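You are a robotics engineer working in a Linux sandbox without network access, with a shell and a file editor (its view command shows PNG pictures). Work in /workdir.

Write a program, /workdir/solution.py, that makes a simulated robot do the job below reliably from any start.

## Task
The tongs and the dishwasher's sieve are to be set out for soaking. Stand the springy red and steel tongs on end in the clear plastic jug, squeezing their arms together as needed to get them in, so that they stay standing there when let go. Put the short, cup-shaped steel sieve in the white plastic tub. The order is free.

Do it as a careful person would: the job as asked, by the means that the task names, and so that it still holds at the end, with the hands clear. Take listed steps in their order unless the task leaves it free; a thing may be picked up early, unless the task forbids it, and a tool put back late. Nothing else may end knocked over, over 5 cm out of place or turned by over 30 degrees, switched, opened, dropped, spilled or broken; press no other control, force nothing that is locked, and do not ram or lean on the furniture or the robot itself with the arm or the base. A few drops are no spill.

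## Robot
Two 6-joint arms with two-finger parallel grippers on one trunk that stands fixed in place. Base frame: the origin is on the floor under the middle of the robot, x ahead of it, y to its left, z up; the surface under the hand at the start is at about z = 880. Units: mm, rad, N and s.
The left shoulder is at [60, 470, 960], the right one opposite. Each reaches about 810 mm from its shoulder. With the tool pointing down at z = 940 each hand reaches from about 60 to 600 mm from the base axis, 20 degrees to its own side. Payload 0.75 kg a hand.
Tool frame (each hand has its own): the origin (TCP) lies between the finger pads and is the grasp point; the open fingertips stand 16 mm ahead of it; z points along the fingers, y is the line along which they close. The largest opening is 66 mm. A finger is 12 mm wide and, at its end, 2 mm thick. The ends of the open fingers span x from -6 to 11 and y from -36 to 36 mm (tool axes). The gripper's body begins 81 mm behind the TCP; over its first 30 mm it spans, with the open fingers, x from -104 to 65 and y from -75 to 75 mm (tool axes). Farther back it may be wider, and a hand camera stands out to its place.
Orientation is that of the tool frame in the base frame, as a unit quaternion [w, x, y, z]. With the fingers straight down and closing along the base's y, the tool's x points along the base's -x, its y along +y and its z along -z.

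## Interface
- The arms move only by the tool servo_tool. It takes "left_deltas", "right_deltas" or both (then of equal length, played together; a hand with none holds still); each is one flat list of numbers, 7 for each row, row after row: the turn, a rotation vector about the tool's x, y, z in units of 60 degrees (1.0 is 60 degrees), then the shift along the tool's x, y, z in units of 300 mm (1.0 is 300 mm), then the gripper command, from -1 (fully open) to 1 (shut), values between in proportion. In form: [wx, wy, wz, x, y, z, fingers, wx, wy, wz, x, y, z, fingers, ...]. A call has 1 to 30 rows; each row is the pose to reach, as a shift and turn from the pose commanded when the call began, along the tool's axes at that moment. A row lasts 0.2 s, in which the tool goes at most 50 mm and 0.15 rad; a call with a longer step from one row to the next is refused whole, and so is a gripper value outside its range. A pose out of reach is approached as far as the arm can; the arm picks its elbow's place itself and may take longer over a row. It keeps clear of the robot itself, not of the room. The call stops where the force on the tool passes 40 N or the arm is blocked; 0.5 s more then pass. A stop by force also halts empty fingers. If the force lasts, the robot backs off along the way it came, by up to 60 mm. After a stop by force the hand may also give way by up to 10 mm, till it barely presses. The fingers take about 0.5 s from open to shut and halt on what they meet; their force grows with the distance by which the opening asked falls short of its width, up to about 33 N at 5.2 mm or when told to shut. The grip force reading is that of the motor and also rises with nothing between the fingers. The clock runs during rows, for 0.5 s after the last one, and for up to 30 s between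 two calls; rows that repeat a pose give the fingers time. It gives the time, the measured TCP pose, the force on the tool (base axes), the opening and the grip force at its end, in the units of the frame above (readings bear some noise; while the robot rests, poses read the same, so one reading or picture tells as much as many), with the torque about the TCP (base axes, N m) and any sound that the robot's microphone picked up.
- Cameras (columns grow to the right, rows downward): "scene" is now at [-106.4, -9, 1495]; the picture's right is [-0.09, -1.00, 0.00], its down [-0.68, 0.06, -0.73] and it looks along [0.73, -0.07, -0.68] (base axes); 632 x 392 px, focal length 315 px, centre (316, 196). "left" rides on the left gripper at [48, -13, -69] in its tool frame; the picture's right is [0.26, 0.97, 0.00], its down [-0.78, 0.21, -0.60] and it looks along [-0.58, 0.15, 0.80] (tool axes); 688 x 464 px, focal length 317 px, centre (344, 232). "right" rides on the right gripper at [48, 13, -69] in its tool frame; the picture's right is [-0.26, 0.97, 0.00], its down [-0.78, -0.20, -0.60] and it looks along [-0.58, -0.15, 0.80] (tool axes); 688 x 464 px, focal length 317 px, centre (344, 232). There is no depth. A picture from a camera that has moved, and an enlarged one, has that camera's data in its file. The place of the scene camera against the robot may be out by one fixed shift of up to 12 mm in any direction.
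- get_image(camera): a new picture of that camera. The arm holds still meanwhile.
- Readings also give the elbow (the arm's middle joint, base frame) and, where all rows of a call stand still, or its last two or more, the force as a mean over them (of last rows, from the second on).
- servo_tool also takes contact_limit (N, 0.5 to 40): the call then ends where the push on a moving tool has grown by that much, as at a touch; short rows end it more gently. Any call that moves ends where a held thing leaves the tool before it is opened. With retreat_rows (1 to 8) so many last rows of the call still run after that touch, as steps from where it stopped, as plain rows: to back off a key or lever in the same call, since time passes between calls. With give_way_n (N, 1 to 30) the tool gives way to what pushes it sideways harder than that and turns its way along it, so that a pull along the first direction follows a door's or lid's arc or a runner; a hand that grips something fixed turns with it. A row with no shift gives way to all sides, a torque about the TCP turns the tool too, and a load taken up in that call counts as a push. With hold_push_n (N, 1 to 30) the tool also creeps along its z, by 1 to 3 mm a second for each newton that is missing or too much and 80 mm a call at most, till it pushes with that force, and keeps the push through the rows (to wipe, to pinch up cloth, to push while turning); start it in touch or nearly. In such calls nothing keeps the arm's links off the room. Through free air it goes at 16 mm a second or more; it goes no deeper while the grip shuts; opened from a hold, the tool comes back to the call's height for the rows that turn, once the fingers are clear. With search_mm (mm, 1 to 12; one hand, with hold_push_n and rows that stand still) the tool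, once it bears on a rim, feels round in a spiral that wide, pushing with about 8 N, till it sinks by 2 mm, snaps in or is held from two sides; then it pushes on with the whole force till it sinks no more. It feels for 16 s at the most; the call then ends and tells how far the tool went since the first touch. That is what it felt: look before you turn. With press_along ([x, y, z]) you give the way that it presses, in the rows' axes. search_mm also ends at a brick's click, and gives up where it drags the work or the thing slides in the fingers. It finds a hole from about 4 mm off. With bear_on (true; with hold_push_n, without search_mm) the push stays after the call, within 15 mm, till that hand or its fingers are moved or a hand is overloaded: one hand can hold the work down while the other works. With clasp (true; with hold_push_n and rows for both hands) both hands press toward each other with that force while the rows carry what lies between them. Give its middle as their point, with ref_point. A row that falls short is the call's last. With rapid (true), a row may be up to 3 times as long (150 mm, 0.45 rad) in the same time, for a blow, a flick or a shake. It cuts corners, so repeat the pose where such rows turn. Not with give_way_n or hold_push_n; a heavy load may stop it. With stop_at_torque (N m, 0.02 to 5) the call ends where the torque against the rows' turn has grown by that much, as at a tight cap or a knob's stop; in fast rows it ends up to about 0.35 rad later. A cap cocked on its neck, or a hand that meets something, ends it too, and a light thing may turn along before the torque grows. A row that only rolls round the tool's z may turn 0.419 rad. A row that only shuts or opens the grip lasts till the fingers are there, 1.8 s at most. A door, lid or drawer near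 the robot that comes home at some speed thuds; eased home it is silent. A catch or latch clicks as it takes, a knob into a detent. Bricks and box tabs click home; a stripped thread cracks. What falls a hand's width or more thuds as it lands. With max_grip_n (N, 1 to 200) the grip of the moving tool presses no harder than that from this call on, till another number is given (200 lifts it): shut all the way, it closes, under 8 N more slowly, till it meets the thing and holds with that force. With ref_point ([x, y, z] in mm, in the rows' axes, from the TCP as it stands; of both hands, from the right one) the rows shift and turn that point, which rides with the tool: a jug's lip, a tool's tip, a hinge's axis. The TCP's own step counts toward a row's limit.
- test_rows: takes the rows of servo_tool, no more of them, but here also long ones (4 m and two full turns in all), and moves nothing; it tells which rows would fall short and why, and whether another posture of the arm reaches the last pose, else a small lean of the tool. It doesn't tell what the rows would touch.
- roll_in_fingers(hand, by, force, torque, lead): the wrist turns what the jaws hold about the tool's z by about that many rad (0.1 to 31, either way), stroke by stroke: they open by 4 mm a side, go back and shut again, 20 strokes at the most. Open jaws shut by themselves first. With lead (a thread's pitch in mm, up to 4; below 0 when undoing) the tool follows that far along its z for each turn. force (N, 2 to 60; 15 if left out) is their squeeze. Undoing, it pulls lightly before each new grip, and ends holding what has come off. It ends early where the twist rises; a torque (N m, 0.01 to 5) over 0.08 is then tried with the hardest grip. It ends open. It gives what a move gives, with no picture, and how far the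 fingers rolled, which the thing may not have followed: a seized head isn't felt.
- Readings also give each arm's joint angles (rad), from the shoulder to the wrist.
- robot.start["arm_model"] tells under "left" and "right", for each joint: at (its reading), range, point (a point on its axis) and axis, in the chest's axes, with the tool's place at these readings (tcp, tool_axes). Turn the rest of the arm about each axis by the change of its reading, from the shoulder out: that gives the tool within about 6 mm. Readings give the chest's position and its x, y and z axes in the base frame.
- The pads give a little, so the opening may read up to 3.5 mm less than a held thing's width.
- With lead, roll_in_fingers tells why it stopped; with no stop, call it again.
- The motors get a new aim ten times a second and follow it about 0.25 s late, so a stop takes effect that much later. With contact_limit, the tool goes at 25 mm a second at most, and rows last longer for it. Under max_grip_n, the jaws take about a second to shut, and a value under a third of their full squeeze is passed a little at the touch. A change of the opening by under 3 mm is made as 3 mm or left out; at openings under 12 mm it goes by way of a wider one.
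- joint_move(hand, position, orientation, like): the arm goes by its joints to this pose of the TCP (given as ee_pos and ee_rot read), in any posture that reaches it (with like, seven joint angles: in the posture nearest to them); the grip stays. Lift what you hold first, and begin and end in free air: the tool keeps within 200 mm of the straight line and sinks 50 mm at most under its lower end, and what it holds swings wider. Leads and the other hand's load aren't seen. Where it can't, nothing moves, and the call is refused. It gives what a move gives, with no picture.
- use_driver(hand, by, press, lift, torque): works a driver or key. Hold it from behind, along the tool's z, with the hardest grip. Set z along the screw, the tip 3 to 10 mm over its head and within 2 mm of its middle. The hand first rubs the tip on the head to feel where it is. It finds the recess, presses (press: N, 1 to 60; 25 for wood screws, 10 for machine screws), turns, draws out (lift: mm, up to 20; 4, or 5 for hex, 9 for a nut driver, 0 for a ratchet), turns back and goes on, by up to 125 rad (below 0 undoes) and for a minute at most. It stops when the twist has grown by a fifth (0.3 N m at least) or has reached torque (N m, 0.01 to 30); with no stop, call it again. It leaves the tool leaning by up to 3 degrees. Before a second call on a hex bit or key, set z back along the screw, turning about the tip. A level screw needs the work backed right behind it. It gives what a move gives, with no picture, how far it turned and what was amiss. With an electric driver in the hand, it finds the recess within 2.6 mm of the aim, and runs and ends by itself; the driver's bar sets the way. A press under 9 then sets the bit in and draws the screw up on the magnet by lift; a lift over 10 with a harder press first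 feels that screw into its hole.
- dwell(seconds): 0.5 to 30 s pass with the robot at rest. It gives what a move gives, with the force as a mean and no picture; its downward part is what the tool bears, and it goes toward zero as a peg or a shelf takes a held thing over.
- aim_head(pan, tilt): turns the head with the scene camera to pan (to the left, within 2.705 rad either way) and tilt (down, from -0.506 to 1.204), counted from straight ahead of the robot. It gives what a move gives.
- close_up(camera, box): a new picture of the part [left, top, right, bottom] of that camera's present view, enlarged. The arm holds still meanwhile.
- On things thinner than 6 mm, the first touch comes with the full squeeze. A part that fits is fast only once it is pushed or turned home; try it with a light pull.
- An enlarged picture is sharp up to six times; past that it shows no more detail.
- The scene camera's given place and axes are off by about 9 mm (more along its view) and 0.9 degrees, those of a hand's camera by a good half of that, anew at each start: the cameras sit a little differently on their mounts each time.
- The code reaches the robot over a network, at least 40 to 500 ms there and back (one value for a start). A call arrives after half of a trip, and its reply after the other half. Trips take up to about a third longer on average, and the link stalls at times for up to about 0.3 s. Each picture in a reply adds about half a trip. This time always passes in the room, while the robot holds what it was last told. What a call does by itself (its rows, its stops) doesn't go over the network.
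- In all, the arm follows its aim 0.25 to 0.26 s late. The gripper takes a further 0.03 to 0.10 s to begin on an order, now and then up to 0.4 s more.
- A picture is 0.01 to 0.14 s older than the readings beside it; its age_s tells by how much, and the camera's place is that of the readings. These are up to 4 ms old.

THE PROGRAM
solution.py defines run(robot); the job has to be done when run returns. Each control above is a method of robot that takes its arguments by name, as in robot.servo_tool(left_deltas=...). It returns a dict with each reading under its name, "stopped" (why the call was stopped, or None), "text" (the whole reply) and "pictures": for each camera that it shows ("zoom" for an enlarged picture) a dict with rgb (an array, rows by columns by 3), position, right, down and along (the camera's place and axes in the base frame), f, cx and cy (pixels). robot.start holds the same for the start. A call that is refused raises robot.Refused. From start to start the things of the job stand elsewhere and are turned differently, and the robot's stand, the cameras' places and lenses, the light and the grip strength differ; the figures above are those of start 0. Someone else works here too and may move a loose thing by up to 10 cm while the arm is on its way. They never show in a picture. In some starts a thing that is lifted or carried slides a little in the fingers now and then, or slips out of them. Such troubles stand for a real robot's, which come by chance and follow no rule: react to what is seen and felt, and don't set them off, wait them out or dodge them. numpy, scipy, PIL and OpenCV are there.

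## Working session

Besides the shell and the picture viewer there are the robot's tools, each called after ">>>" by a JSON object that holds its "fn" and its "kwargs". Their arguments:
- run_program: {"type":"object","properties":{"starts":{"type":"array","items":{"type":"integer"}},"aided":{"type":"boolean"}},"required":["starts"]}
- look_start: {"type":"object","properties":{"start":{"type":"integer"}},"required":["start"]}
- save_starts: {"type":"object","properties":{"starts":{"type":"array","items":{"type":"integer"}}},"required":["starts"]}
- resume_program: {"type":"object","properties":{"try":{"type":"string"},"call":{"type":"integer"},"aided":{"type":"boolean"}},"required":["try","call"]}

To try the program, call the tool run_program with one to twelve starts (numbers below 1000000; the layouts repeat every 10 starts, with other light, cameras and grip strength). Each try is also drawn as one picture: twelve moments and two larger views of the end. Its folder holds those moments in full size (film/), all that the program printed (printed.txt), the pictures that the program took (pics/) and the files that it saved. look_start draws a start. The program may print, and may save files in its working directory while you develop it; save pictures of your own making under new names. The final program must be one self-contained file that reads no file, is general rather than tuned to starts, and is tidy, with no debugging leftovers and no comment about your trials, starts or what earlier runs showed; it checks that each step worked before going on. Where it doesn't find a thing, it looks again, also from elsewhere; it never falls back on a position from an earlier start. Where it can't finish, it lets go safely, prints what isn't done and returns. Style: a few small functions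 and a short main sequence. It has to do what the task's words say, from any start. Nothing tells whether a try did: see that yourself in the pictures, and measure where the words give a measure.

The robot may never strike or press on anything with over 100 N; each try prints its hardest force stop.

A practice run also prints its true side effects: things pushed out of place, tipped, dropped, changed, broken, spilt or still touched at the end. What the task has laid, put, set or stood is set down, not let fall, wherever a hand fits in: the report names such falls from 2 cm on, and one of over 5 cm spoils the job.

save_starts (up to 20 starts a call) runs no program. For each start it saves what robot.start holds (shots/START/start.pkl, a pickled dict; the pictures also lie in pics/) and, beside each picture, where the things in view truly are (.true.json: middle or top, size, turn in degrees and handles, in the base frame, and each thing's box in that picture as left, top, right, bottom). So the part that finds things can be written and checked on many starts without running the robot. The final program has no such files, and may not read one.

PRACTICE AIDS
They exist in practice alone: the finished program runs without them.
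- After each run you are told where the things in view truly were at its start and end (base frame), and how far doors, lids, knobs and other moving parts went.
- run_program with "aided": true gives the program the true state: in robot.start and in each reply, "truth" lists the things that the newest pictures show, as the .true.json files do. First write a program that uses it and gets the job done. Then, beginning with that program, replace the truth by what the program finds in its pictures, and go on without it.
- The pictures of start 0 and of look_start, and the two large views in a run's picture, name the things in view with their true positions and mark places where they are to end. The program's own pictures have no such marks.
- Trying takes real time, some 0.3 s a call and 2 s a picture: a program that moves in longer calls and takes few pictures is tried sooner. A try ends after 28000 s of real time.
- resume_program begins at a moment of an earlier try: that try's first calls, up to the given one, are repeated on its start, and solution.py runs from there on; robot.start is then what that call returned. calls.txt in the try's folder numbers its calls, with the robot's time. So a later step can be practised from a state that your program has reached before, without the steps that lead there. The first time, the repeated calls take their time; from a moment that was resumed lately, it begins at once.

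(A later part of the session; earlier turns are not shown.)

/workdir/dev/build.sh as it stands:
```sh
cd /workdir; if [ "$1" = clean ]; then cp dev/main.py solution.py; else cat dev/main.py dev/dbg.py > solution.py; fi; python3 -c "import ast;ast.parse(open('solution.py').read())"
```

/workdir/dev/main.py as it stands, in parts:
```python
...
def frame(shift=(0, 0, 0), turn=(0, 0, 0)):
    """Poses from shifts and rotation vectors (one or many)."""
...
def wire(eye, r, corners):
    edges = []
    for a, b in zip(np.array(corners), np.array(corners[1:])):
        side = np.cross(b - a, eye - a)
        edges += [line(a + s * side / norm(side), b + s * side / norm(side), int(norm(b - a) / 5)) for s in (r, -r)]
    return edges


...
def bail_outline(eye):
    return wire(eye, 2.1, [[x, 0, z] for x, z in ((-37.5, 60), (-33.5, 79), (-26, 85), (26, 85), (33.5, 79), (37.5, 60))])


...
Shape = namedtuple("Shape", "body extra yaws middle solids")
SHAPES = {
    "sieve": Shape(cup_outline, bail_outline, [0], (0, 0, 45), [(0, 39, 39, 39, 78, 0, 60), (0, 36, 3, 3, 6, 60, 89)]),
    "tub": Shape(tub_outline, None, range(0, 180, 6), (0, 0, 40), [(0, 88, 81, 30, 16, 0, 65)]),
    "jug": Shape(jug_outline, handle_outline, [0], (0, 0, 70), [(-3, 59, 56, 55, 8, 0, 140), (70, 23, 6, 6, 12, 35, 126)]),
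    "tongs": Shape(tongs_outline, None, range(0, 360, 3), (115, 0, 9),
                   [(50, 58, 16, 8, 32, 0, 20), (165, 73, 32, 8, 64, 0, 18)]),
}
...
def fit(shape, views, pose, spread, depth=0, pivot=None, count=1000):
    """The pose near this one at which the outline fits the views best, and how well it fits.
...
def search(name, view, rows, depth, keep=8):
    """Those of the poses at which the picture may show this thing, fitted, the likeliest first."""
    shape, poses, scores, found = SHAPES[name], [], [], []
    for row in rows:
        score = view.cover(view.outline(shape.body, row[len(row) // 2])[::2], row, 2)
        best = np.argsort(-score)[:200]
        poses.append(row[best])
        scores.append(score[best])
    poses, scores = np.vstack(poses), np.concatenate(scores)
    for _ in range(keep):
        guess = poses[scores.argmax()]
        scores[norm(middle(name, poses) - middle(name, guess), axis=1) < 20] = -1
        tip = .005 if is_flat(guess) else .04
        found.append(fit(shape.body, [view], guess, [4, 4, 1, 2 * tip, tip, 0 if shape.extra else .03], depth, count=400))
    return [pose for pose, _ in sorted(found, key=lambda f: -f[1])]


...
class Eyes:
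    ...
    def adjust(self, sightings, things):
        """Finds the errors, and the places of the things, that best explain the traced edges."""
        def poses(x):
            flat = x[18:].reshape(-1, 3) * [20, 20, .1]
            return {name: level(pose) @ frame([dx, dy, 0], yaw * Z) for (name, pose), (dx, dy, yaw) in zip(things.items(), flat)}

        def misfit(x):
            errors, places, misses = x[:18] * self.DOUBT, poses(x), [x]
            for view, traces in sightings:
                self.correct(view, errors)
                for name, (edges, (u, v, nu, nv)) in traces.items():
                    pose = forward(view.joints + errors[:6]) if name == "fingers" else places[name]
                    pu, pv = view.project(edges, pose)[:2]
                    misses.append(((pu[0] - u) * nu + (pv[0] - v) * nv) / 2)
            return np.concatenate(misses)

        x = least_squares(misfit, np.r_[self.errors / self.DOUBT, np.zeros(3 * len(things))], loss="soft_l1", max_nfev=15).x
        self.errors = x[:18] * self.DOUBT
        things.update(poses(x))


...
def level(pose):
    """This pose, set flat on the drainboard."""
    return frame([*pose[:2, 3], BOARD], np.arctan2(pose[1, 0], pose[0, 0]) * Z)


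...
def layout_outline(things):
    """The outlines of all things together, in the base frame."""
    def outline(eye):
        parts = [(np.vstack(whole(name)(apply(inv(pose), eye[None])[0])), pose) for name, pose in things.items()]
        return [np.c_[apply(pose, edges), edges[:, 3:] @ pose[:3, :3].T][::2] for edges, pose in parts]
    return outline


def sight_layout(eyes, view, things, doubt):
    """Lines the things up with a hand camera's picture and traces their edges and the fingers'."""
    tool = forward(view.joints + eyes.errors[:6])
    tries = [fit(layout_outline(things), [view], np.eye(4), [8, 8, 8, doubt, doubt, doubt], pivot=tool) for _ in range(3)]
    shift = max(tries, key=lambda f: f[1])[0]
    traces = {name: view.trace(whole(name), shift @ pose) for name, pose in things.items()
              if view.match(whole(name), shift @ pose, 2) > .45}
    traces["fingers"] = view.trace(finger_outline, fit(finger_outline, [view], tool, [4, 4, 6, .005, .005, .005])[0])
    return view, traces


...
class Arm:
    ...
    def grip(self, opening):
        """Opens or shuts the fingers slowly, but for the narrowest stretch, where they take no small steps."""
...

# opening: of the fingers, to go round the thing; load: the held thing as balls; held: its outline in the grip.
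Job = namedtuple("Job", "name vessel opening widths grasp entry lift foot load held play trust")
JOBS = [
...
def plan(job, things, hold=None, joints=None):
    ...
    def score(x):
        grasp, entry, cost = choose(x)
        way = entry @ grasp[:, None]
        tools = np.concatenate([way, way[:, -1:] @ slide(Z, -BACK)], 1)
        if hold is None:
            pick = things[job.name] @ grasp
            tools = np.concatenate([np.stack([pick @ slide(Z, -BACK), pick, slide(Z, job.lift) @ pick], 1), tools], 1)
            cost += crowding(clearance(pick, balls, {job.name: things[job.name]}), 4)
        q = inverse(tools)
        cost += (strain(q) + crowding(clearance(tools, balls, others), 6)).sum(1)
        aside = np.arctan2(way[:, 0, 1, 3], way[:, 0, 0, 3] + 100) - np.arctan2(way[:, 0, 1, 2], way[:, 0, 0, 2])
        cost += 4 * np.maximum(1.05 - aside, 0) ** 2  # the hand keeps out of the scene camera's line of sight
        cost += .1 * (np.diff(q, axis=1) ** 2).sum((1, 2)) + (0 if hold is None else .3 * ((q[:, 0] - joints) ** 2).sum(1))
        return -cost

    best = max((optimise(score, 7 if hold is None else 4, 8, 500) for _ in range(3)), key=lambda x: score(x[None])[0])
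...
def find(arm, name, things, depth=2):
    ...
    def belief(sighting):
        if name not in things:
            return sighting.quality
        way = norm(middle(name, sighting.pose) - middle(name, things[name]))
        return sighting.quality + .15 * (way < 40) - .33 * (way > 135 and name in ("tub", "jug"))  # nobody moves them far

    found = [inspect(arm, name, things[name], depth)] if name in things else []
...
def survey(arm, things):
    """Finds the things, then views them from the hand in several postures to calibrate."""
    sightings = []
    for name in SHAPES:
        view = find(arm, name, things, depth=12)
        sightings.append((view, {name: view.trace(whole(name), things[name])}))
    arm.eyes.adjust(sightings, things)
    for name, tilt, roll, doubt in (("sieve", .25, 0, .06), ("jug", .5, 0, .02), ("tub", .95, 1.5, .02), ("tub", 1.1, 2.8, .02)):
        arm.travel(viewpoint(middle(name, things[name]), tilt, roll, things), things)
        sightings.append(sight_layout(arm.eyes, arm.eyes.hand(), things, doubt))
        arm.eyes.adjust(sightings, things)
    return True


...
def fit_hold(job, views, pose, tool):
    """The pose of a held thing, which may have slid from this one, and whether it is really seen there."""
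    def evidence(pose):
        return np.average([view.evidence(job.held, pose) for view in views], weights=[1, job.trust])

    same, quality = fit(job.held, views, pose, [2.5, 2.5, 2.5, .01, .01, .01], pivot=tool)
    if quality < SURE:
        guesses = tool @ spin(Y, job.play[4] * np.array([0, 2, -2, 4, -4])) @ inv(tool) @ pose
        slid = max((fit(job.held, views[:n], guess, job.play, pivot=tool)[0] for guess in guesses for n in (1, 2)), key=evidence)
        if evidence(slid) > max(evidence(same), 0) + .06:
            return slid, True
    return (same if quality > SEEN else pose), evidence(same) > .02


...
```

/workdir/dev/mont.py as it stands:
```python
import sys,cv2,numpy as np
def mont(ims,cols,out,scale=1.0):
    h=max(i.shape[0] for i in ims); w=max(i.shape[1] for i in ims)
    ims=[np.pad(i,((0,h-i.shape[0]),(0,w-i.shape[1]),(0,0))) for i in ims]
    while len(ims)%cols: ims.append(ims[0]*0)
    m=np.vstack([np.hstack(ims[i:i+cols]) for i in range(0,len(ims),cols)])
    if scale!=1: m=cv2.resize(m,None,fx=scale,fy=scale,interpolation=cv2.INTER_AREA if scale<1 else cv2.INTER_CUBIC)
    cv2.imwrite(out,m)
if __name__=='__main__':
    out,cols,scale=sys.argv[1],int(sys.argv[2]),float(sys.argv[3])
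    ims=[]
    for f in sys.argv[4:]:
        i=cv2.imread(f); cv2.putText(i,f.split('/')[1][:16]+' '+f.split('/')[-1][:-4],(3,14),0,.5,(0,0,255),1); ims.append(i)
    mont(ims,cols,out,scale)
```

```bash
cd /workdir && python3 - <<'E'
s=open('dev/main.py').read()
def r(a,b):
    global s
    assert s.count(a)==1,a
    s=s.replace(a,b)
r('''    return wire(eye, 2.1, [[x, 0, z] for x, z in ((-37.5, 60), (-33.5, 79), (-26, 85), (26, 85), (33.5, 79), (37.5, 60))])
''','''    corners = (-37.5, 60), (-33.5, 79), (-26, 85), (26, 85), (33.5, 79), (37.5, 60)
    return wire(eye, 2.1, [[x, 0, z] for x, z in corners])
''')
r('''    "sieve": Shape(cup_outline, bail_outline, [0], (0, 0, 45), [(0, 39, 39, 39, 78, 0, 60), (0, 36, 3, 3, 6, 60, 89)]),
''','''    "sieve": Shape(cup_outline, bail_outline, [0], (0, 0, 45),
                   [(0, 39, 39, 39, 78, 0, 60), (0, 36, 3, 3, 6, 60, 89)]),
''')
r('''    "jug": Shape(jug_outline, handle_outline, [0], (0, 0, 70), [(-3, 59, 56, 55, 8, 0, 140), (70, 23, 6, 6, 12, 35, 126)]),
''','''    "jug": Shape(jug_outline, handle_outline, [0], (0, 0, 70),
                 [(-3, 59, 56, 55, 8, 0, 140), (70, 23, 6, 6, 12, 35, 126)]),
''')
r('''        found.append(fit(shape.body, [view], guess, [4, 4, 1, 2 * tip, tip, 0 if shape.extra else .03], depth, count=400))
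''','''        spread = [4, 4, 1, 2 * tip, tip, 0 if shape.extra else .03]
        found.append(fit(shape.body, [view], guess, spread, depth, count=400))
''')
r('''            flat = x[18:].reshape(-1, 3) * [20, 20, .1]
            return {name: level(pose) @ frame([dx, dy, 0], yaw * Z) for (name, pose), (dx, dy, yaw) in zip(things.items(), flat)}
''','''            shifts = zip(things, x[18:].reshape(-1, 3) * [20, 20, .1])
            return {name: level(things[name]) @ frame([dx, dy, 0], yaw * Z) for name, (dx, dy, yaw) in shifts}
''')
r('''        x = least_squares(misfit, np.r_[self.errors / self.DOUBT, np.zeros(3 * len(things))], loss="soft_l1", max_nfev=15).x
''','''        guess = np.r_[self.errors / self.DOUBT, np.zeros(3 * len(things))]
        x = least_squares(misfit, guess, loss="soft_l1", max_nfev=15).x
''')
r('''    tries = [fit(layout_outline(things), [view], np.eye(4), [8, 8, 8, doubt, doubt, doubt], pivot=tool) for _ in range(3)]
''','''    tries = [fit(layout_outline(things), [view], np.eye(4), [8] * 3 + [doubt] * 3, pivot=tool) for _ in range(3)]
''')
r('''        cost += .1 * (np.diff(q, axis=1) ** 2).sum((1, 2)) + (0 if hold is None else .3 * ((q[:, 0] - joints) ** 2).sum(1))
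        return -cost
''','''        cost += .1 * (np.diff(q, axis=1) ** 2).sum((1, 2))
        return -cost if hold is None else -cost - .3 * ((q[:, 0] - joints) ** 2).sum(1)
''')
r('''        return sighting.quality + .15 * (way < 40) - .33 * (way > 135 and name in ("tub", "jug"))  # nobody moves them far
''','''        too_far = way > 135 and name in ("tub", "jug")  # a vessel is only ever shifted a little
        return sighting.quality + .15 * (way < 40) - .33 * too_far
''')
r('''    for name, tilt, roll, doubt in (("sieve", .25, 0, .06), ("jug", .5, 0, .02), ("tub", .95, 1.5, .02), ("tub", 1.1, 2.8, .02)):
''','''    postures = ("sieve", .25, 0, .06), ("jug", .5, 0, .02), ("tub", .95, 1.5, .02), ("tub", 1.1, 2.8, .02)
    for name, tilt, roll, doubt in postures:
''')
r('''        slid = max((fit(job.held, views[:n], guess, job.play, pivot=tool)[0] for guess in guesses for n in (1, 2)), key=evidence)
''','''        fits = [fit(job.held, views[:n], guess, job.play, pivot=tool)[0] for guess in guesses for n in (1, 2)]
        slid = max(fits, key=evidence)
''')
r('''# opening: of the fingers, to go round the thing; load: the held thing as balls; held: its outline in the grip.
''','''# opening: of the fingers, to go round the thing; widths: between which they hold it; lift: how high it is raised;
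# foot: its point that goes in first; load: the held thing as balls; held: its outline in the grip;
# play: how far it may shift and turn in the fingers; trust: the hand camera's weight in seeing that.
''')
open('dev/main.py','w').write(s)
E
awk 'length>120{print FILENAME":"NR": "length}' dev/main.py; sed -n '/^# -* looking/,$p' dev/main.py
```

```text
# ---------------------------------------------------------------- looking

PARK = frame([300, 430, 1150]) @ pointing(0, 0)
LOOKOUTS = [frame([290, 250, 1200]) @ pointing(-.65, .2), frame([400, 190, 1160]) @ pointing(-.75, .35)]
CLOSE = [3, 3, 1, .01, .01, .03]  # how far a thing that nobody moved may be from where it was seen
Sighting = namedtuple("Sighting", "quality pose view")


def viewpoint(point, tilt, roll, things):
    """A tool pose from which the hand camera looks at this point, high above the things."""
    turn, back = (grid.ravel() for grid in np.meshgrid(np.linspace(-.7, .7, 15), np.arange(280, 450, 20)))
    aim = frame(point)
    tools = aim @ pointing(bearing(aim) + turn, tilt, roll) @ slide([.42, -.13, -.9], back) @ frame(-MOUNT[:3, 3])
    tools[:, 2, 3] = np.maximum(tools[:, 2, 3], BOARD + 200)
    cost = strain(inverse(tools)) + crowding(clearance(tools, hand_balls(OPEN), things), 40) + turn ** 2 + back / 300
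    return tools[cost.argmin()]


def look_from(arm, lookout, things):
    arm.travel(lookout, things)
    return arm.look_by_hand()


def overviews(arm, things):
    """Pictures of the whole drainboard: first from the head, then from the hand at two places."""
    yield [arm.look([540, 100, BOARD + 70], 480)]
    if not arm.holding():
        views = [look_from(arm, lookout, things) for lookout in LOOKOUTS]
        arm.travel(PARK, things)
        yield views


def inspect(arm, name, pose, depth, view=None):
    """How well the thing fits near this pose in a hand camera's picture, or else in a new close-up from the head."""
    by_hand = view is not None and view.joints is not None
    view = view if by_hand else arm.look(middle(name, pose), 240 if name == "tongs" else 200)
    pose, quality = refine(name, [view], pose, CLOSE if is_flat(pose) else [3, 3, 3, .08, .03, .03], depth)
    return Sighting(quality * (view.shown(whole(name), pose) if by_hand else 1), pose, view)


def find(arm, name, things, depth=2):
    """Looks where the thing was and, if in doubt, everywhere; notes its pose and gives the picture."""
    def belief(sighting):
        if name not in things:
            return sighting.quality
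        way = norm(middle(name, sighting.pose) - middle(name, things[name]))
        too_far = way > 135 and name in ("tub", "jug")  # a vessel is only ever shifted a little
        return sighting.quality + .15 * (way < 40) - .33 * too_far

    found = [inspect(arm, name, things[name], depth)] if name in things else []
    for views in [[]] if found and found[0].quality > SURE else overviews(arm, things):
        for view in views:
            rows = chain(lying(name), standing(things["jug"]) if name == "tongs" else ())
            found += [inspect(arm, name, pose, depth, view) for pose in search(name, view, rows, depth)[:3]]
        best = max(found, key=belief)
        if belief(best) > .6:
            things[name] = best.pose
            return best.view
    raise Setback(f"no sight of the {name}")


def is_done(arm, job, things):
    """Finds the vessel and the thing, and tells whether its foot is down in there."""
    for name in (job.vessel, job.name):
        find(arm, name, things)
        things[name] = level(things[name]) if is_flat(things[name]) else things[name]
    x, y, z = apply(inv(things[job.vessel]) @ things[job.name], job.foot)[0]
    return np.hypot(x, y) < 50 and z < 45


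def survey(arm, things):
    """Finds the things, then views them from the hand in several postures to calibrate."""
    sightings = []
    for name in SHAPES:
        view = find(arm, name, things, depth=12)
        sightings.append((view, {name: view.trace(whole(name), things[name])}))
    arm.eyes.adjust(sightings, things)
    postures = ("sieve", .25, 0, .06), ("jug", .5, 0, .02), ("tub", .95, 1.5, .02), ("tub", 1.1, 2.8, .02)
    for name, tilt, roll, doubt in postures:
        arm.travel(viewpoint(middle(name, things[name]), tilt, roll, things), things)
        sightings.append(sight_layout(arm.eyes, arm.eyes.hand(), things, doubt))
        arm.eyes.adjust(sightings, things)
    return True


# ---------------------------------------------------------------- the job

def withdraw(arm, things):
    """Lets go, backs away from whatever is near and parks the arm out of sight."""
    if arm.opening == 0:
        arm.grip(OPEN)
    tool = arm.pose()
    if tool[2, 3] < BOARD + 250:
        arm.straight(slide(Z, 12) @ tool @ slide(Z, -12), slide(Z, 45) @ tool @ slide(Z, -BACK), pace=16)
    arm.opening = OPEN
    if gap(arm.pose(), PARK)[0] > 30:
        arm.travel(PARK, things)


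def check_place(arm, name, pose):
    """Looks whether the thing still lies there, as far as the hand lets it be seen."""
    shape, views = whole(name), arm.look_at_fingers(middle(name, pose))
    seen, _ = fit(shape, views, pose, [20, 20, 1.5, .003, .003, .05])
    lacking = sum(.5 * view.shown(shape, seen) - view.cover(view.outline(shape, seen), seen, 1.4)[0] for view in views)
    if gap(seen, pose)[0] > 10 or lacking > .25:
        raise Setback(f"the {name}: no longer seen at the same place")


def pick(arm, job, things):
    """Has a close look at the thing and grips it."""
    grasp, _ = plan(job, things)
    arm.travel(things[job.name] @ grasp @ slide(Z, -BACK), things)
    pose, quality = fit(whole(job.name), [arm.eyes.hand()], things[job.name], [3, 3, 1.5, .005, .005, .04])
    if quality < SEEN:
        raise Setback(f"the hand camera does not find the {job.name} where expected")
    things[job.name], arm.opening = pose, job.opening
    for back, within in ((30, 6), (0, 2)):
        arm.straight(pose @ grasp @ slide(Z, -back), within=within)
        check_place(arm, job.name, pose)
    arm.grip(0)
    if not job.widths[0] < arm.reading["left_width"] < job.widths[1]:
        arm.grip(job.opening)
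        raise Setback(f"the fingers did not shut on the {job.name} as they should")
    arm.hold = inv(pose) @ arm.pose()


def fit_hold(job, views, pose, tool):
    """The pose of a held thing, which may have slid from this one, and whether it is really seen there."""
    def evidence(pose):
        return np.average([view.evidence(job.held, pose) for view in views], weights=[1, job.trust])

    same, quality = fit(job.held, views, pose, [2.5, 2.5, 2.5, .01, .01, .01], pivot=tool)
    if quality < SURE:
        guesses = tool @ spin(Y, job.play[4] * np.array([0, 2, -2, 4, -4])) @ inv(tool) @ pose
        fits = [fit(job.held, views[:n], guess, job.play, pivot=tool)[0] for guess in guesses for n in (1, 2)]
        slid = max(fits, key=evidence)
        if evidence(slid) > max(evidence(same), 0) + .06:
            return slid, True
    return (same if quality > SEEN else pose), evidence(same) > .02


def check_hold(arm, job):
    """Notes how the thing lies in the fingers now, and tells whether it was seen there."""
    if not arm.holding():
        raise Setback(f"the {job.name} slipped out")
    pose, seen = fit_hold(job, arm.look_at_fingers(middle(job.name, arm.held())), arm.held(), arm.pose())
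    arm.hold = inv(pose) @ arm.pose()
    arm.load = carried(inv(arm.hold), job.load)
    return seen


def lift(arm, job, height):
    """Raises the held thing's foot straight up to this height, with as little turn as the joints allow."""
    foot = apply(arm.held(), job.foot)[0]

    def raised(x):
        return frame(np.maximum(foot, [-np.inf, -np.inf, BOARD + height]), .1 * x) @ frame(-foot) @ arm.pose()

    arm.straight(raised(optimise(lambda x: -strain(inverse(raised(x))) - (x * x).sum(1), 3)), pace=16, within=10)
    check_hold(arm, job)


def lower(arm, job, things):
    """Carries the thing over its vessel and down to its floor, looking at both on the way."""
    vessel, entry = things[job.vessel], plan(job, things, arm.hold, arm.joints())[1]
    arm.travel(entry[0] @ arm.hold, without(things, job.name), within=7)
    for pose, below, pace, within in zip(entry, entry[1:], (12, 12, 7), (7, 7, np.inf)):
        before = arm.hold
        if not check_hold(arm, job):
            raise Setback(f"no clear sight of the {job.name} in the fingers")
        find(arm, job.vessel, things)
        if gap(vessel, things[job.vessel])[0] > 12:
            raise Setback(f"the {job.vessel} has moved")
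        if gap(before, arm.hold)[1] > .25:
            raise Setback(f"the {job.name} turned in the fingers")
        if norm(apply(inv(arm.hold), job.foot) - apply(inv(before), job.foot)) > 12:
            arm.straight(pose @ arm.hold, within=7)
        arm.straight(below @ arm.hold, pace=pace, within=within)


def put_back(arm, job, things, first):
    """Sets the thing down where it lay, so that it turns on its foot back into the first hold."""
    tool, slid, s = things[job.name] @ first, inv(arm.hold) @ first, np.linspace(1, 0, 5)[:, None]
    feet = apply(tool @ frame(s * slid[:3, 3], s * turn_of(slid)) @ inv(first), job.foot)[:, 0]
    way = frame(feet[-1] - feet) @ tool
    arm.travel(slide(Z, 50) @ way[0], without(things, job.name))
    arm.straight(*way)
    arm.hold = first


def transfer(arm, job, things):
    """Brings the thing into its vessel; where that keeps failing, it is put back."""
    pick(arm, job, things)
    first, height = arm.hold, job.lift
    for tries in range(7):
        try:
            lift(arm, job, height)
            if tries < 4:
                lower(arm, job, things)
            else:
                put_back(arm, job, things, first)
            things[job.name] = arm.held()
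            return arm.grip(job.opening)
        except Setback as trouble:
            if not arm.holding():
                raise
            print(trouble)
            height = SHAPES[job.vessel].solids[0][-1] + 15


def work(arm, things, job):
    """Tells whether the job is seen to be done; if not, looks what is in the way and has a go at it."""
    if is_done(arm, job, things):
        return True
    for name in SHAPES:
        if name not in (job.name, job.vessel):
            with suppress(Setback):
                find(arm, name, things)
    transfer(arm, job, things)


def persist(tries, step, arm, things, *details):
    """Repeats a step, each time from the parked arm, until it reports success."""
    for _ in range(tries):
        try:
            withdraw(arm, things)
            if step(arm, things, *details):
                return True
        except (Setback, arm.robot.Refused) as trouble:
            print(trouble)
    return False


def run(robot):
    arm, things = Arm(robot, Eyes(robot)), {}
    ready = persist(3, survey, arm, things)
    for job in JOBS:
        if not (ready and persist(8, work, arm, things, job)):
            print(f"Not done: the {job.name} into the {job.vessel}")
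    with suppress(Setback, robot.Refused):
        withdraw(arm, things)
```

```bash
cd /workdir && sh dev/build.sh clean && cp solution.py dev/cand_026.py && md5sum solution.py && grep -n "open(\|pickle\|truth\|import " solution.py
```

```text
a10b87e24fdeaef9adfc98af313fd2a4  solution.py
6:from collections import namedtuple
7:from contextlib import suppress
8:from itertools import chain
10:import cv2
11:import numpy as np
12:from numpy.linalg import inv, norm
13:from scipy.optimize import least_squares
14:from scipy.spatial.transform import Rotation
```

>>> {"fn": "run_program", "kwargs": {"starts": [400,401,402,403,404,405,406,407,408,409]}}

```text
start 400: the program ran to its end; ended at 232 s after 140 calls; force stops 0; side effects: none; picture: runs/026_start400/film.png
truly, at the start (base frame, mm): serving tongs middle [336.0, 150.0, 877.0], turned -90.0 degrees; dosing jug middle [654.0, 56.0, 938.0], turned -144.0 degrees; tank sieve middle [441.0, 100.0, 912.0], turned 70.0 degrees; food tub middle [719.0, 227.0, 900.0], turned 177.0 degrees; tongs' arm middle [370.0, 150.0, 876.0], turned to -0.0 degrees (shut 0.0, open 15.0); fork drawer middle [396.0, -557.0, 737.0], slid to 0.0 (shut 0.0, open 368.0)
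truly, at the end (base frame, mm): serving tongs middle [662.0, 96.0, 990.0], turned -51.0 degrees; dosing jug middle [654.0, 56.0, 938.0], turned -144.0 degrees; tank sieve middle [711.0, 227.0, 916.0], turned 118.0 degrees; food tub middle [719.0, 227.0, 900.0], turned 177.0 degrees; fork drawer middle [396.0, -557.0, 737.0], slid to 0.0 (shut 0.0, open 368.0)
truly, parts that move: tongs' arm turns from 0 (shut) to 15 (open) degrees: -0 at the start, -0 to 15 on the way, 0.1 at the end; fork drawer slides from 0 (shut) to 368 (open) mm: 0 at the start, 0 to 0 on the way, 0 at the end; spray gun turns from -35 (shut) to 35 (open) degrees: 0 at the start, 0 to 0 on the way, 0 at the end; spray gun trigger turns from 0 (shut) to 7 (open) degrees: -0 at the start, -0 to -0 on the way, -0 at the end; spout valve turns from 0 (shut) to 90 (open) degrees: 90 at the start, 90 to 90 on the way, 90 at the end; hot tap head turns from 0 (shut) to 90 (open) degrees: 0 at the start, 0 to 0 on the way, 0 at the end; spray hose turns from -40 (shut) to 40 (open) degrees: 0 at the start, 0 to 0 on the way, 0 at the end; cold tap head turns from 0 (shut) to 90 (open) degrees: 0 at the start, 0 to 0 on the way, 0 at the end

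start 401: the program ran to its end; ended at 216 s after 117 calls; force stops 0; side effects: none; picture: runs/026_start401/film.png
truly, at the start (base frame, mm): serving tongs middle [377.0, 37.0, 877.0], turned -95.0 degrees; dosing jug middle [543.0, -50.0, 938.0], turned -176.0 degrees; tank sieve middle [500.0, 91.0, 912.0], turned -107.0 degrees; food tub middle [704.0, 128.0, 900.0], turned 8.0 degrees; tongs' arm middle [411.0, 35.0, 876.0], turned to -0.0 degrees (shut 0.0, open 15.0)
truly, at the end (base frame, mm): serving tongs middle [560.0, -16.0, 989.0], turned -65.0 degrees; dosing jug middle [543.0, -50.0, 938.0], turned -176.0 degrees; tank sieve middle [701.0, 127.0, 916.0], turned -55.0 degrees; food tub middle [704.0, 128.0, 900.0], turned 8.0 degrees; spray gun trigger middle [745.0, 427.0, 1181.0], turned to -0.0 degrees (shut 0.0, open 7.0); spray gun middle [745.0, 397.0, 1162.0], turned to 0.0 degrees (shut -35.0, open 35.0); swivel spout middle [746.0, 480.0, 1167.0], turned to 0.0 degrees (shut -50.0, open 4.0)
truly, parts that move: tongs' arm turns from 0 (shut) to 15 (open) degrees: -0 at the start, -0 to 15 on the way, 0.1 at the end; spray gun turns from -35 (shut) to 35 (open) degrees: 0 at the start, 0 to 0 on the way, 0 at the end; swivel spout turns from -50 (shut) to 4 (open) degrees: 0 at the start, 0 to 0 on the way, 0 at the end; cold tap head turns from 0 (shut) to 90 (open) degrees: 0 at the start, 0 to 0 on the way, 0 at the end; spout valve turns from 0 (shut) to 90 (open) degrees: 90 at the start, 90 to 90 on the way, 90 at the end; spray hose turns from -40 (shut) to 40 (open) degrees: 0 at the start, 0 to 0 on the way, 0 at the end; spray gun trigger turns from 0 (shut) to 7 (open) degrees: -0 at the start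, -0 to -0 on the way, -0 at the end

start 402: the program ran to its end; ended at 225 s after 129 calls; force stops 0; side effects: none; picture: runs/026_start402/film.png
truly, at the start (base frame, mm): serving tongs middle [339.0, 171.0, 877.0], turned -91.0 degrees; dosing jug middle [503.0, 65.0, 938.0], turned 65.0 degrees; tank sieve middle [513.0, 223.0, 912.0], turned -2.0 degrees; food tub middle [713.0, 181.0, 900.0], turned -1.0 degrees; tongs' arm middle [373.0, 171.0, 876.0], turned to -0.0 degrees (shut 0.0, open 15.0); fork drawer middle [396.0, -557.0, 737.0], slid to 0.0 (shut 0.0, open 368.0)
truly, at the end (base frame, mm): serving tongs middle [479.0, 73.0, 989.0], turned -31.0 degrees; dosing jug middle [503.0, 65.0, 938.0], turned 64.0 degrees; tank sieve middle [709.0, 181.0, 916.0], turned -21.0 degrees; food tub middle [713.0, 181.0, 900.0], turned -1.0 degrees; spray gun middle [745.0, 497.0, 1162.0], turned to 0.0 degrees (shut -35.0, open 35.0); fork drawer middle [396.0, -557.0, 737.0], slid to 0.0 (shut 0.0, open 368.0); spray gun trigger middle [745.0, 527.0, 1181.0], turned to -0.0 degrees (shut 0.0, open 7.0); tongs' arm middle [462.0, 45.0, 989.0], turned to 0.8 degrees (shut 0.0, open 15.0)
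truly, parts that move: tongs' arm turns from 0 (shut) to 15 (open) degrees: -0 at the start, -0 to 15 on the way, 0.8 at the end; fork drawer slides from 0 (shut) to 368 (open) mm: 0 at the start, 0 to 0 on the way, 0 at the end; spray gun turns from -35 (shut) to 35 (open) degrees: 0 at the start, 0 to 0 on the way, 0 at the end; swivel spout turns from -50 (shut) to 4 (open) degrees: 0 at the start, 0 to 0 on the way, 0 at the end; cold tap head turns from 0 (shut) to 90 (open) degrees: 0 at the start, 0 to 0 on the way, 0 at the end; hot tap head turns from 0 (shut) to 90 (open) degrees: 0 at the start, 0 to 0 on the way, 0 at the end; spray gun trigger turns from 0 (shut) to 7 (open) degrees: -0 at the start, -0 to -0 on the way, -0 at the end
the tongs: no longer seen at the same place

start 403: the program ran to its end; ended at 210 s after 119 calls; force stops 0; side effects: none; picture: runs/026_start403/film.png
truly, at the start (base frame, mm): serving tongs middle [336.0, 50.0, 877.0], turned -90.0 degrees; dosing jug middle [592.0, -48.0, 938.0], turned 12.0 degrees; tank sieve middle [431.0, 55.0, 912.0], turned -88.0 degrees; food tub middle [705.0, 110.0, 900.0], turned -2.0 degrees; tongs' arm middle [370.0, 50.0, 876.0], turned to -0.0 degrees (shut 0.0, open 15.0)
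truly, at the end (base frame, mm): serving tongs middle [571.0, -22.0, 989.0], turned -65.0 degrees; dosing jug middle [592.0, -49.0, 938.0], turned 12.0 degrees; tank sieve middle [695.0, 109.0, 916.0], turned -30.0 degrees; food tub middle [705.0, 110.0, 900.0], turned -2.0 degrees; spray gun trigger middle [745.0, 427.0, 1181.0], turned to -0.0 degrees (shut 0.0, open 7.0); spray gun middle [745.0, 397.0, 1162.0], turned to 0.0 degrees (shut -35.0, open 35.0); swivel spout middle [746.0, 480.0, 1167.0], turned to 0.0 degrees (shut -50.0, open 4.0)
truly, parts that move: tongs' arm turns from 0 (shut) to 15 (open) degrees: -0 at the start, -0 to 15 on the way, 0.2 at the end; spray gun trigger turns from 0 (shut) to 7 (open) degrees: -0 at the start, -0 to -0 on the way, -0 at the end; spray gun turns from -35 (shut) to 35 (open) degrees: 0 at the start, 0 to 0 on the way, 0 at the end; swivel spout turns from -50 (shut) to 4 (open) degrees: 0 at the start, 0 to 0 on the way, 0 at the end; spray hose turns from -40 (shut) to 40 (open) degrees: 0 at the start, 0 to 0 on the way, 0 at the end; cold tap head turns from 0 (shut) to 90 (open) degrees: 0 at the start, 0 to 0 on the way, 0 at the end

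start 404: the program ran to its end; ended at 252 s after 131 calls; force stops 0; side effects: none; picture: runs/026_start404/film.png
truly, at the start (base frame, mm): serving tongs middle [336.0, 100.0, 877.0], turned -90.0 degrees; dosing jug middle [451.0, 48.0, 938.0], turned 174.0 degrees; tank sieve middle [477.0, 196.0, 912.0], turned -89.0 degrees; food tub middle [648.0, 115.0, 900.0], turned 114.0 degrees; tongs' arm middle [370.0, 100.0, 876.0], turned to -0.0 degrees (shut 0.0, open 15.0)
truly, at the end (base frame, mm): serving tongs middle [455.0, 72.0, 989.0], turned -39.0 degrees; dosing jug middle [451.0, 48.0, 938.0], turned 174.0 degrees; tank sieve middle [653.0, 118.0, 916.0], turned -57.0 degrees; food tub middle [648.0, 115.0, 900.0], turned 114.0 degrees; tongs' arm middle [434.0, 46.0, 989.0], turned to 0.1 degrees (shut 0.0, open 15.0); spray gun middle [745.0, 447.0, 1162.0], turned to 0.0 degrees (shut -35.0, open 35.0); spray gun trigger middle [745.0, 477.0, 1181.0], turned to -0.0 degrees (shut 0.0, open 7.0); swivel spout middle [746.0, 530.0, 1167.0], turned to 0.0 degrees (shut -50.0, open 4.0)
truly, parts that move: tongs' arm turns from 0 (shut) to 15 (open) degrees: -0 at the start, -0 to 15 on the way, 0.1 at the end; spray gun turns from -35 (shut) to 35 (open) degrees: 0 at the start, 0 to 0 on the way, 0 at the end; cold tap head turns from 0 (shut) to 90 (open) degrees: 0 at the start, 0 to 0 on the way, 0 at the end; spray gun trigger turns from 0 (shut) to 7 (open) degrees: -0 at the start, -0 to -0 on the way, -0 at the end; swivel spout turns from -50 (shut) to 4 (open) degrees: 0 at the start, 0 to 0 on the way, 0 at the end
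the hand camera does not find the sieve where expected

start 405: the program ran to its end; ended at 208 s after 119 calls; force stops 0; side effects: none; picture: runs/026_start405/film.png
truly, at the start (base frame, mm): serving tongs middle [336.0, 150.0, 877.0], turned -90.0 degrees; dosing jug middle [462.0, 79.0, 938.0], turned 94.0 degrees; tank sieve middle [512.0, 243.0, 912.0], turned -32.0 degrees; food tub middle [713.0, 138.0, 900.0], turned 78.0 degrees; tongs' arm middle [370.0, 150.0, 876.0], turned to -0.0 degrees (shut 0.0, open 15.0); fork drawer middle [396.0, -557.0, 737.0], slid to 0.0 (shut 0.0, open 368.0)
truly, at the end (base frame, mm): serving tongs middle [447.0, 83.0, 988.0], turned -35.0 degrees; dosing jug middle [462.0, 79.0, 938.0], turned 94.0 degrees; tank sieve middle [705.0, 142.0, 916.0], turned -22.0 degrees; food tub middle [713.0, 138.0, 900.0], turned 78.0 degrees; tongs' arm middle [429.0, 57.0, 989.0], turned to 1.0 degrees (shut 0.0, open 15.0); spray gun middle [745.0, 497.0, 1162.0], turned to 0.0 degrees (shut -35.0, open 35.0); fork drawer middle [396.0, -557.0, 737.0], slid to 0.0 (shut 0.0, open 368.0); spray gun trigger middle [745.0, 527.0, 1181.0], turned to -0.0 degrees (shut 0.0, open 7.0)
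truly, parts that move: tongs' arm turns from 0 (shut) to 15 (open) degrees: -0 at the start, -0 to 15 on the way, 1 at the end; fork drawer slides from 0 (shut) to 368 (open) mm: 0 at the start, 0 to 0 on the way, 0 at the end; spray gun turns from -35 (shut) to 35 (open) degrees: 0 at the start, 0 to 0 on the way, 0 at the end; spray gun trigger turns from 0 (shut) to 7 (open) degrees: -0 at the start, -0 to -0 on the way, -0 at the end

start 406: the program ran to its end; ended at 196 s after 111 calls; force stops 0; side effects: none; picture: runs/026_start406/film.png
truly, at the start (base frame, mm): serving tongs middle [336.0, 50.0, 877.0], turned -90.0 degrees; dosing jug middle [560.0, -54.0, 938.0], turned -90.0 degrees; tank sieve middle [427.0, 21.0, 912.0], turned 53.0 degrees; food tub middle [667.0, 119.0, 900.0], turned -13.0 degrees; tongs' arm middle [370.0, 50.0, 876.0], turned to -0.0 degrees (shut 0.0, open 15.0)
truly, at the end (base frame, mm): serving tongs middle [560.0, -3.0, 989.0], turned -66.0 degrees; dosing jug middle [560.0, -55.0, 938.0], turned -90.0 degrees; tank sieve middle [668.0, 118.0, 916.0], turned 102.0 degrees; food tub middle [667.0, 119.0, 900.0], turned -13.0 degrees; spray gun trigger middle [745.0, 427.0, 1181.0], turned to -0.0 degrees (shut 0.0, open 7.0); spray gun middle [745.0, 397.0, 1162.0], turned to 0.0 degrees (shut -35.0, open 35.0); swivel spout middle [746.0, 480.0, 1167.0], turned to 0.0 degrees (shut -50.0, open 4.0)
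truly, parts that move: tongs' arm turns from 0 (shut) to 15 (open) degrees: -0 at the start, -0 to 15 on the way, -0 at the end; spray gun turns from -35 (shut) to 35 (open) degrees: 0 at the start, 0 to 0 on the way, 0 at the end; spray gun trigger turns from 0 (shut) to 7 (open) degrees: -0 at the start, -0 to -0 on the way, -0 at the end; swivel spout turns from -50 (shut) to 4 (open) degrees: 0 at the start, 0 to 0 on the way, 0 at the end; spray hose turns from -40 (shut) to 40 (open) degrees: 0 at the start, 0 to 0 on the way, 0 at the end; cold tap head turns from 0 (shut) to 90 (open) degrees: 0 at the start, 0 to 0 on the way, 0 at the end

start 407: the program ran to its end; ended at 203 s after 118 calls; force stops 0; side effects: none; picture: runs/026_start407/film.png
truly, at the start (base frame, mm): serving tongs middle [404.0, 198.0, 877.0], turned -92.0 degrees; dosing jug middle [539.0, 58.0, 938.0], turned 170.0 degrees; tank sieve middle [511.0, 215.0, 912.0], turned 64.0 degrees; food tub middle [719.0, 186.0, 900.0], turned 178.0 degrees; tongs' arm middle [438.0, 198.0, 876.0], turned to -0.0 degrees (shut 0.0, open 15.0); fork drawer middle [396.0, -557.0, 737.0], slid to 0.0 (shut 0.0, open 368.0)
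truly, at the end (base frame, mm): serving tongs middle [553.0, 84.0, 989.0], turned -56.0 degrees; dosing jug middle [539.0, 58.0, 938.0], turned 170.0 degrees; tank sieve middle [719.0, 188.0, 916.0], turned 123.0 degrees; food tub middle [719.0, 186.0, 900.0], turned 178.0 degrees; fork drawer middle [396.0, -557.0, 737.0], slid to 0.0 (shut 0.0, open 368.0); spray gun middle [745.0, 497.0, 1162.0], turned to 0.0 degrees (shut -35.0, open 35.0)
truly, parts that move: tongs' arm turns from 0 (shut) to 15 (open) degrees: -0 at the start, -0 to 15 on the way, 0.4 at the end; fork drawer slides from 0 (shut) to 368 (open) mm: 0 at the start, 0 to 0 on the way, 0 at the end; spray gun turns from -35 (shut) to 35 (open) degrees: 0 at the start, 0 to 0 on the way, 0 at the end; swivel spout turns from -50 (shut) to 4 (open) degrees: 0 at the start, 0 to 0 on the way, 0 at the end; spout valve turns from 0 (shut) to 90 (open) degrees: 90 at the start, 90 to 90 on the way, 90 at the end; spray hose turns from -40 (shut) to 40 (open) degrees: 0 at the start, 0 to 0 on the way, 0 at the end; cold tap head turns from 0 (shut) to 90 (open) degrees: 0 at the start, 0 to 0 on the way, 0 at the end

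start 408: the program ran to its end; ended at 199 s after 115 calls; force stops 0; side effects: none; picture: runs/026_start408/film.png
truly, at the start (base frame, mm): serving tongs middle [336.0, 50.0, 877.0], turned -90.0 degrees; dosing jug middle [650.0, -43.0, 938.0], turned 32.0 degrees; tank sieve middle [448.0, 42.0, 912.0], turned 177.0 degrees; food tub middle [719.0, 134.0, 900.0], turned 0.0 degrees; tongs' arm middle [370.0, 50.0, 876.0], turned to -0.0 degrees (shut 0.0, open 15.0)
truly, at the end (base frame, mm): serving tongs middle [632.0, -24.0, 989.0], turned -61.0 degrees; dosing jug middle [650.0, -43.0, 938.0], turned 32.0 degrees; tank sieve middle [711.0, 139.0, 916.0], turned 180.0 degrees; food tub middle [719.0, 134.0, 900.0], turned 0.0 degrees; spray gun trigger middle [745.0, 427.0, 1181.0], turned to -0.0 degrees (shut 0.0, open 7.0); spray gun middle [745.0, 397.0, 1162.0], turned to 0.0 degrees (shut -35.0, open 35.0); swivel spout middle [746.0, 480.0, 1167.0], turned to 0.0 degrees (shut -50.0, open 4.0)
truly, parts that move: tongs' arm turns from 0 (shut) to 15 (open) degrees: -0 at the start, -0 to 15 on the way, 1 at the end; spray gun turns from -35 (shut) to 35 (open) degrees: 0 at the start, 0 to 0 on the way, 0 at the end; swivel spout turns from -50 (shut) to 4 (open) degrees: 0 at the start, 0 to 0 on the way, 0 at the end; spray gun trigger turns from 0 (shut) to 7 (open) degrees: -0 at the start, -0 to -0 on the way, -0 at the end; spout valve turns from 0 (shut) to 90 (open) degrees: 90 at the start, 90 to 90 on the way, 90 at the end; spray hose turns from -40 (shut) to 40 (open) degrees: 0 at the start, 0 to 0 on the way, 0 at the end; cold tap head turns from 0 (shut) to 90 (open) degrees: 0 at the start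, 0 to 0 on the way, 0 at the end

start 409: the program ran to its end; ended at 294 s after 163 calls; force stops 0; side effects: none; picture: runs/026_start409/film.png
truly, at the start (base frame, mm): serving tongs middle [336.0, 150.0, 877.0], turned -90.0 degrees; dosing jug middle [522.0, 51.0, 938.0], turned -100.0 degrees; tank sieve middle [419.0, 207.0, 912.0], turned 92.0 degrees; food tub middle [730.0, 173.0, 900.0], turned -87.0 degrees; tongs' arm middle [370.0, 150.0, 876.0], turned to -0.0 degrees (shut 0.0, open 15.0); fork drawer middle [396.0, -557.0, 737.0], slid to 0.0 (shut 0.0, open 368.0)
truly, at the end (base frame, mm): serving tongs middle [505.0, 90.0, 987.0], turned -33.0 degrees; dosing jug middle [522.0, 51.0, 938.0], turned -100.0 degrees; tank sieve middle [723.0, 177.0, 916.0], turned 151.0 degrees; food tub middle [730.0, 173.0, 900.0], turned -87.0 degrees; fork drawer middle [396.0, -557.0, 737.0], slid to 0.0 (shut 0.0, open 368.0); tongs' arm middle [492.0, 68.0, 987.0], turned to 3.9 degrees (shut 0.0, open 15.0)
truly, parts that move: tongs' arm turns from 0 (shut) to 15 (open) degrees: -0 at the start, -0 to 15 on the way, 3.9 at the end; fork drawer slides from 0 (shut) to 368 (open) mm: 0 at the start, 0 to 0 on the way, 0 at the end; spray gun turns from -35 (shut) to 35 (open) degrees: 0 at the start, 0 to 0 on the way, 0 at the end; swivel spout turns from -50 (shut) to 4 (open) degrees: 0 at the start, 0 to 0 on the way, 0 at the end; cold tap head turns from 0 (shut) to 90 (open) degrees: 0 at the start, 0 to 0 on the way, 0 at the end
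the arm stopped: stopped in row 8 (left hand): the held thing left the tool; the commanded pose is now the measured one
the hand camera does not find the sieve where expected
```

View /workdir/runs/026_start409/film.png

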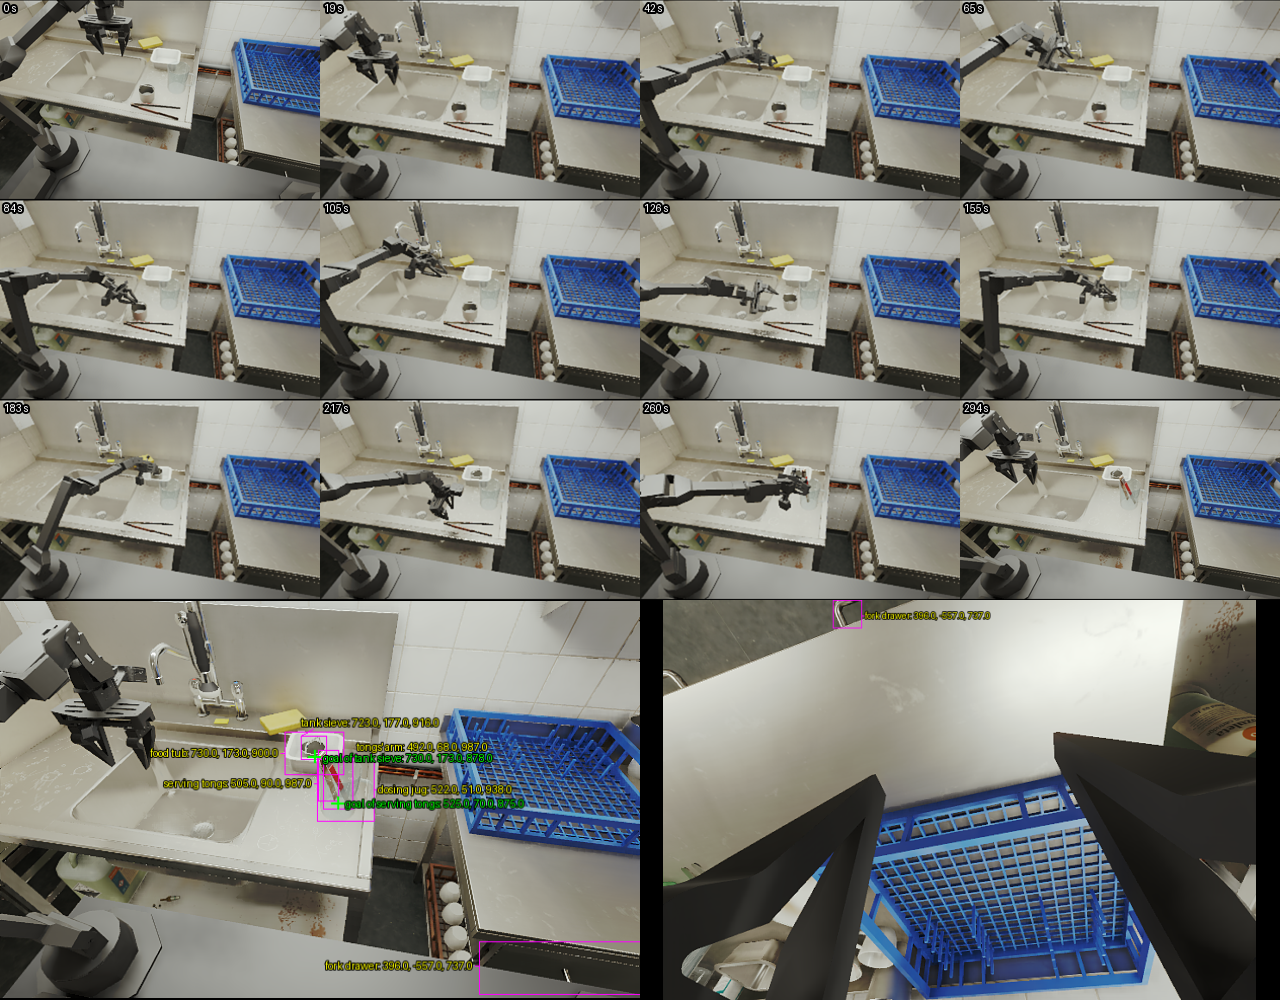

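```bash
cd /workdir && cat runs/026_start409/printed.txt; grep -n "" runs/026_start409/calls.txt | cut -c1-170 | sed -n 44,100p; ls runs/026_start409/pics/*.png | xargs -n1 basename | tr '\n' ' '
```

```text
the arm stopped: stopped in row 8 (left hand): the held thing left the tool; the commanded pose is now the measured one
the hand camera does not find the sieve where expected
44:44 87.7 s servo_tool
45:45 89.0 s servo_tool
46:46 90.3 s servo_tool
47:47 90.5 s close_up
48:48 90.7 s get_image
49:49 92.8 s servo_tool
50:50 94.1 s servo_tool
51:51 96.8 s servo_tool
52:52 100.4 s servo_tool
53:53 101.7 s servo_tool
54:54 105.0 s servo_tool
55:55 109.4 s servo_tool
56:56 113.5 s servo_tool
57:57 113.6 s close_up
58:58 114.0 s close_up
59:59 114.4 s close_up
60:60 114.9 s close_up
61:61 115.5 s close_up
62:62 116.0 s close_up
63:63 116.6 s close_up
64:64 117.2 s close_up
65:65 125.7 s servo_tool
66:66 125.9 s get_image
67:67 129.4 s servo_tool
68:68 136.1 s servo_tool
69:69 136.2 s close_up
70:70 136.6 s close_up
71:71 137.1 s close_up
72:72 137.5 s close_up
73:73 138.0 s close_up
74:74 138.5 s close_up
75:75 139.0 s close_up
76:76 139.6 s close_up
77:77 145.5 s servo_tool
78:78 149.8 s servo_tool
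79:79 150.0 s get_image
80:80 152.5 s servo_tool
81:81 152.7 s close_up
82:82 152.9 s get_image
83:83 154.9 s servo_tool
84:84 156.1 s servo_tool
85:85 156.3 s close_up
86:86 156.6 s get_image
87:87 158.8 s servo_tool
88:88 160.1 s servo_tool
89:89 163.0 s servo_tool
90:90 163.2 s close_up
91:91 163.5 s get_image
92:92 170.9 s servo_tool
93:93 171.1 s close_up
94:94 171.3 s get_image
95:95 173.7 s close_up
96:96 176.6 s servo_tool
97:97 178.5 s servo_tool
98:98 178.6 s close_up
99:99 178.9 s get_image
100:100 180.9 s close_up
000_left.png 000_right.png 000_scene.png 002_scene.png 004_zoom.png 005_zoom.png 006_zoom.png 007_zoom.png 008_zoom.png 010_zoom.png 011_zoom.png 012_zoom.png 013_zoom.png 014_zoom.png 015_zoom.png 016_zoom.png 017_zoom.png 018_zoom.png 020_zoom.png 021_zoom.png 023_left.png 026_left.png 029_left.png 036_left.png 042_zoom.png 043_zoom.png 044_zoom.png 045_zoom.png 049_left.png 052_zoom.png 053_left.png 059_zoom.png 060_left.png 072_zoom.png 073_zoom.png 074_zoom.png 075_zoom.png 076_zoom.png 077_zoom.png 078_zoom.png 079_zoom.png 082_left.png 086_zoom.png 087_zoom.png 088_zoom.png 089_zoom.png 090_zoom.png 091_zoom.png 092_zoom.png 093_zoom.png 097_left.png 099_zoom.png 100_left.png 104_zoom.png 105_left.png 110_zoom.png 111_left.png 113_zoom.png 114_left.png 115_zoom.png 119_zoom.png 120_left.png 121_zoom.png 123_zoom.png 125_left.png 126_zoom.png 135_zoom.png 136_zoom.png 137_zoom.png 138_zoom.png 139_zoom.png 140_zoom.png 141_zoom.png 142_zoom.png 143_zoom.png 144_zoom.png 147_left.png 149_zoom.png 150_left.png 152_zoom.png 153_left.png 158_zoom.png 159_left.png 163_zoom.png 164_left.png 165_zoom.png 168_zoom.png 169_left.png 170_zoom.png 173_zoom.png 174_left.png 175_zoom.png 183_zoom.png 184_zoom.png 185_zoom.png 186_zoom.png 187_zoom.png 188_zoom.png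 189_zoom.png 190_zoom.png 191_zoom.png 192_zoom.png 
```

```bash
cd /workdir && P=runs/026_start409/pics; python3 dev/mont.py dev/a.png 3 0.8 $P/059_zoom.png $P/060_left.png $P/073_zoom.png $P/104_zoom.png $P/105_left.png $P/111_left.png; ls runs/026_start409 runs/026_start409/film
```

```text
runs/026_start409:
calls.txt
film
film.png
pics
printed.txt
solution.py

runs/026_start409/film:
00_0s.png
01_19s.png
02_42s.png
03_65s.png
04_84s.png
05_105s.png
06_126s.png
07_155s.png
08_183s.png
09_217s.png
10_260s.png
11_294s.png
```

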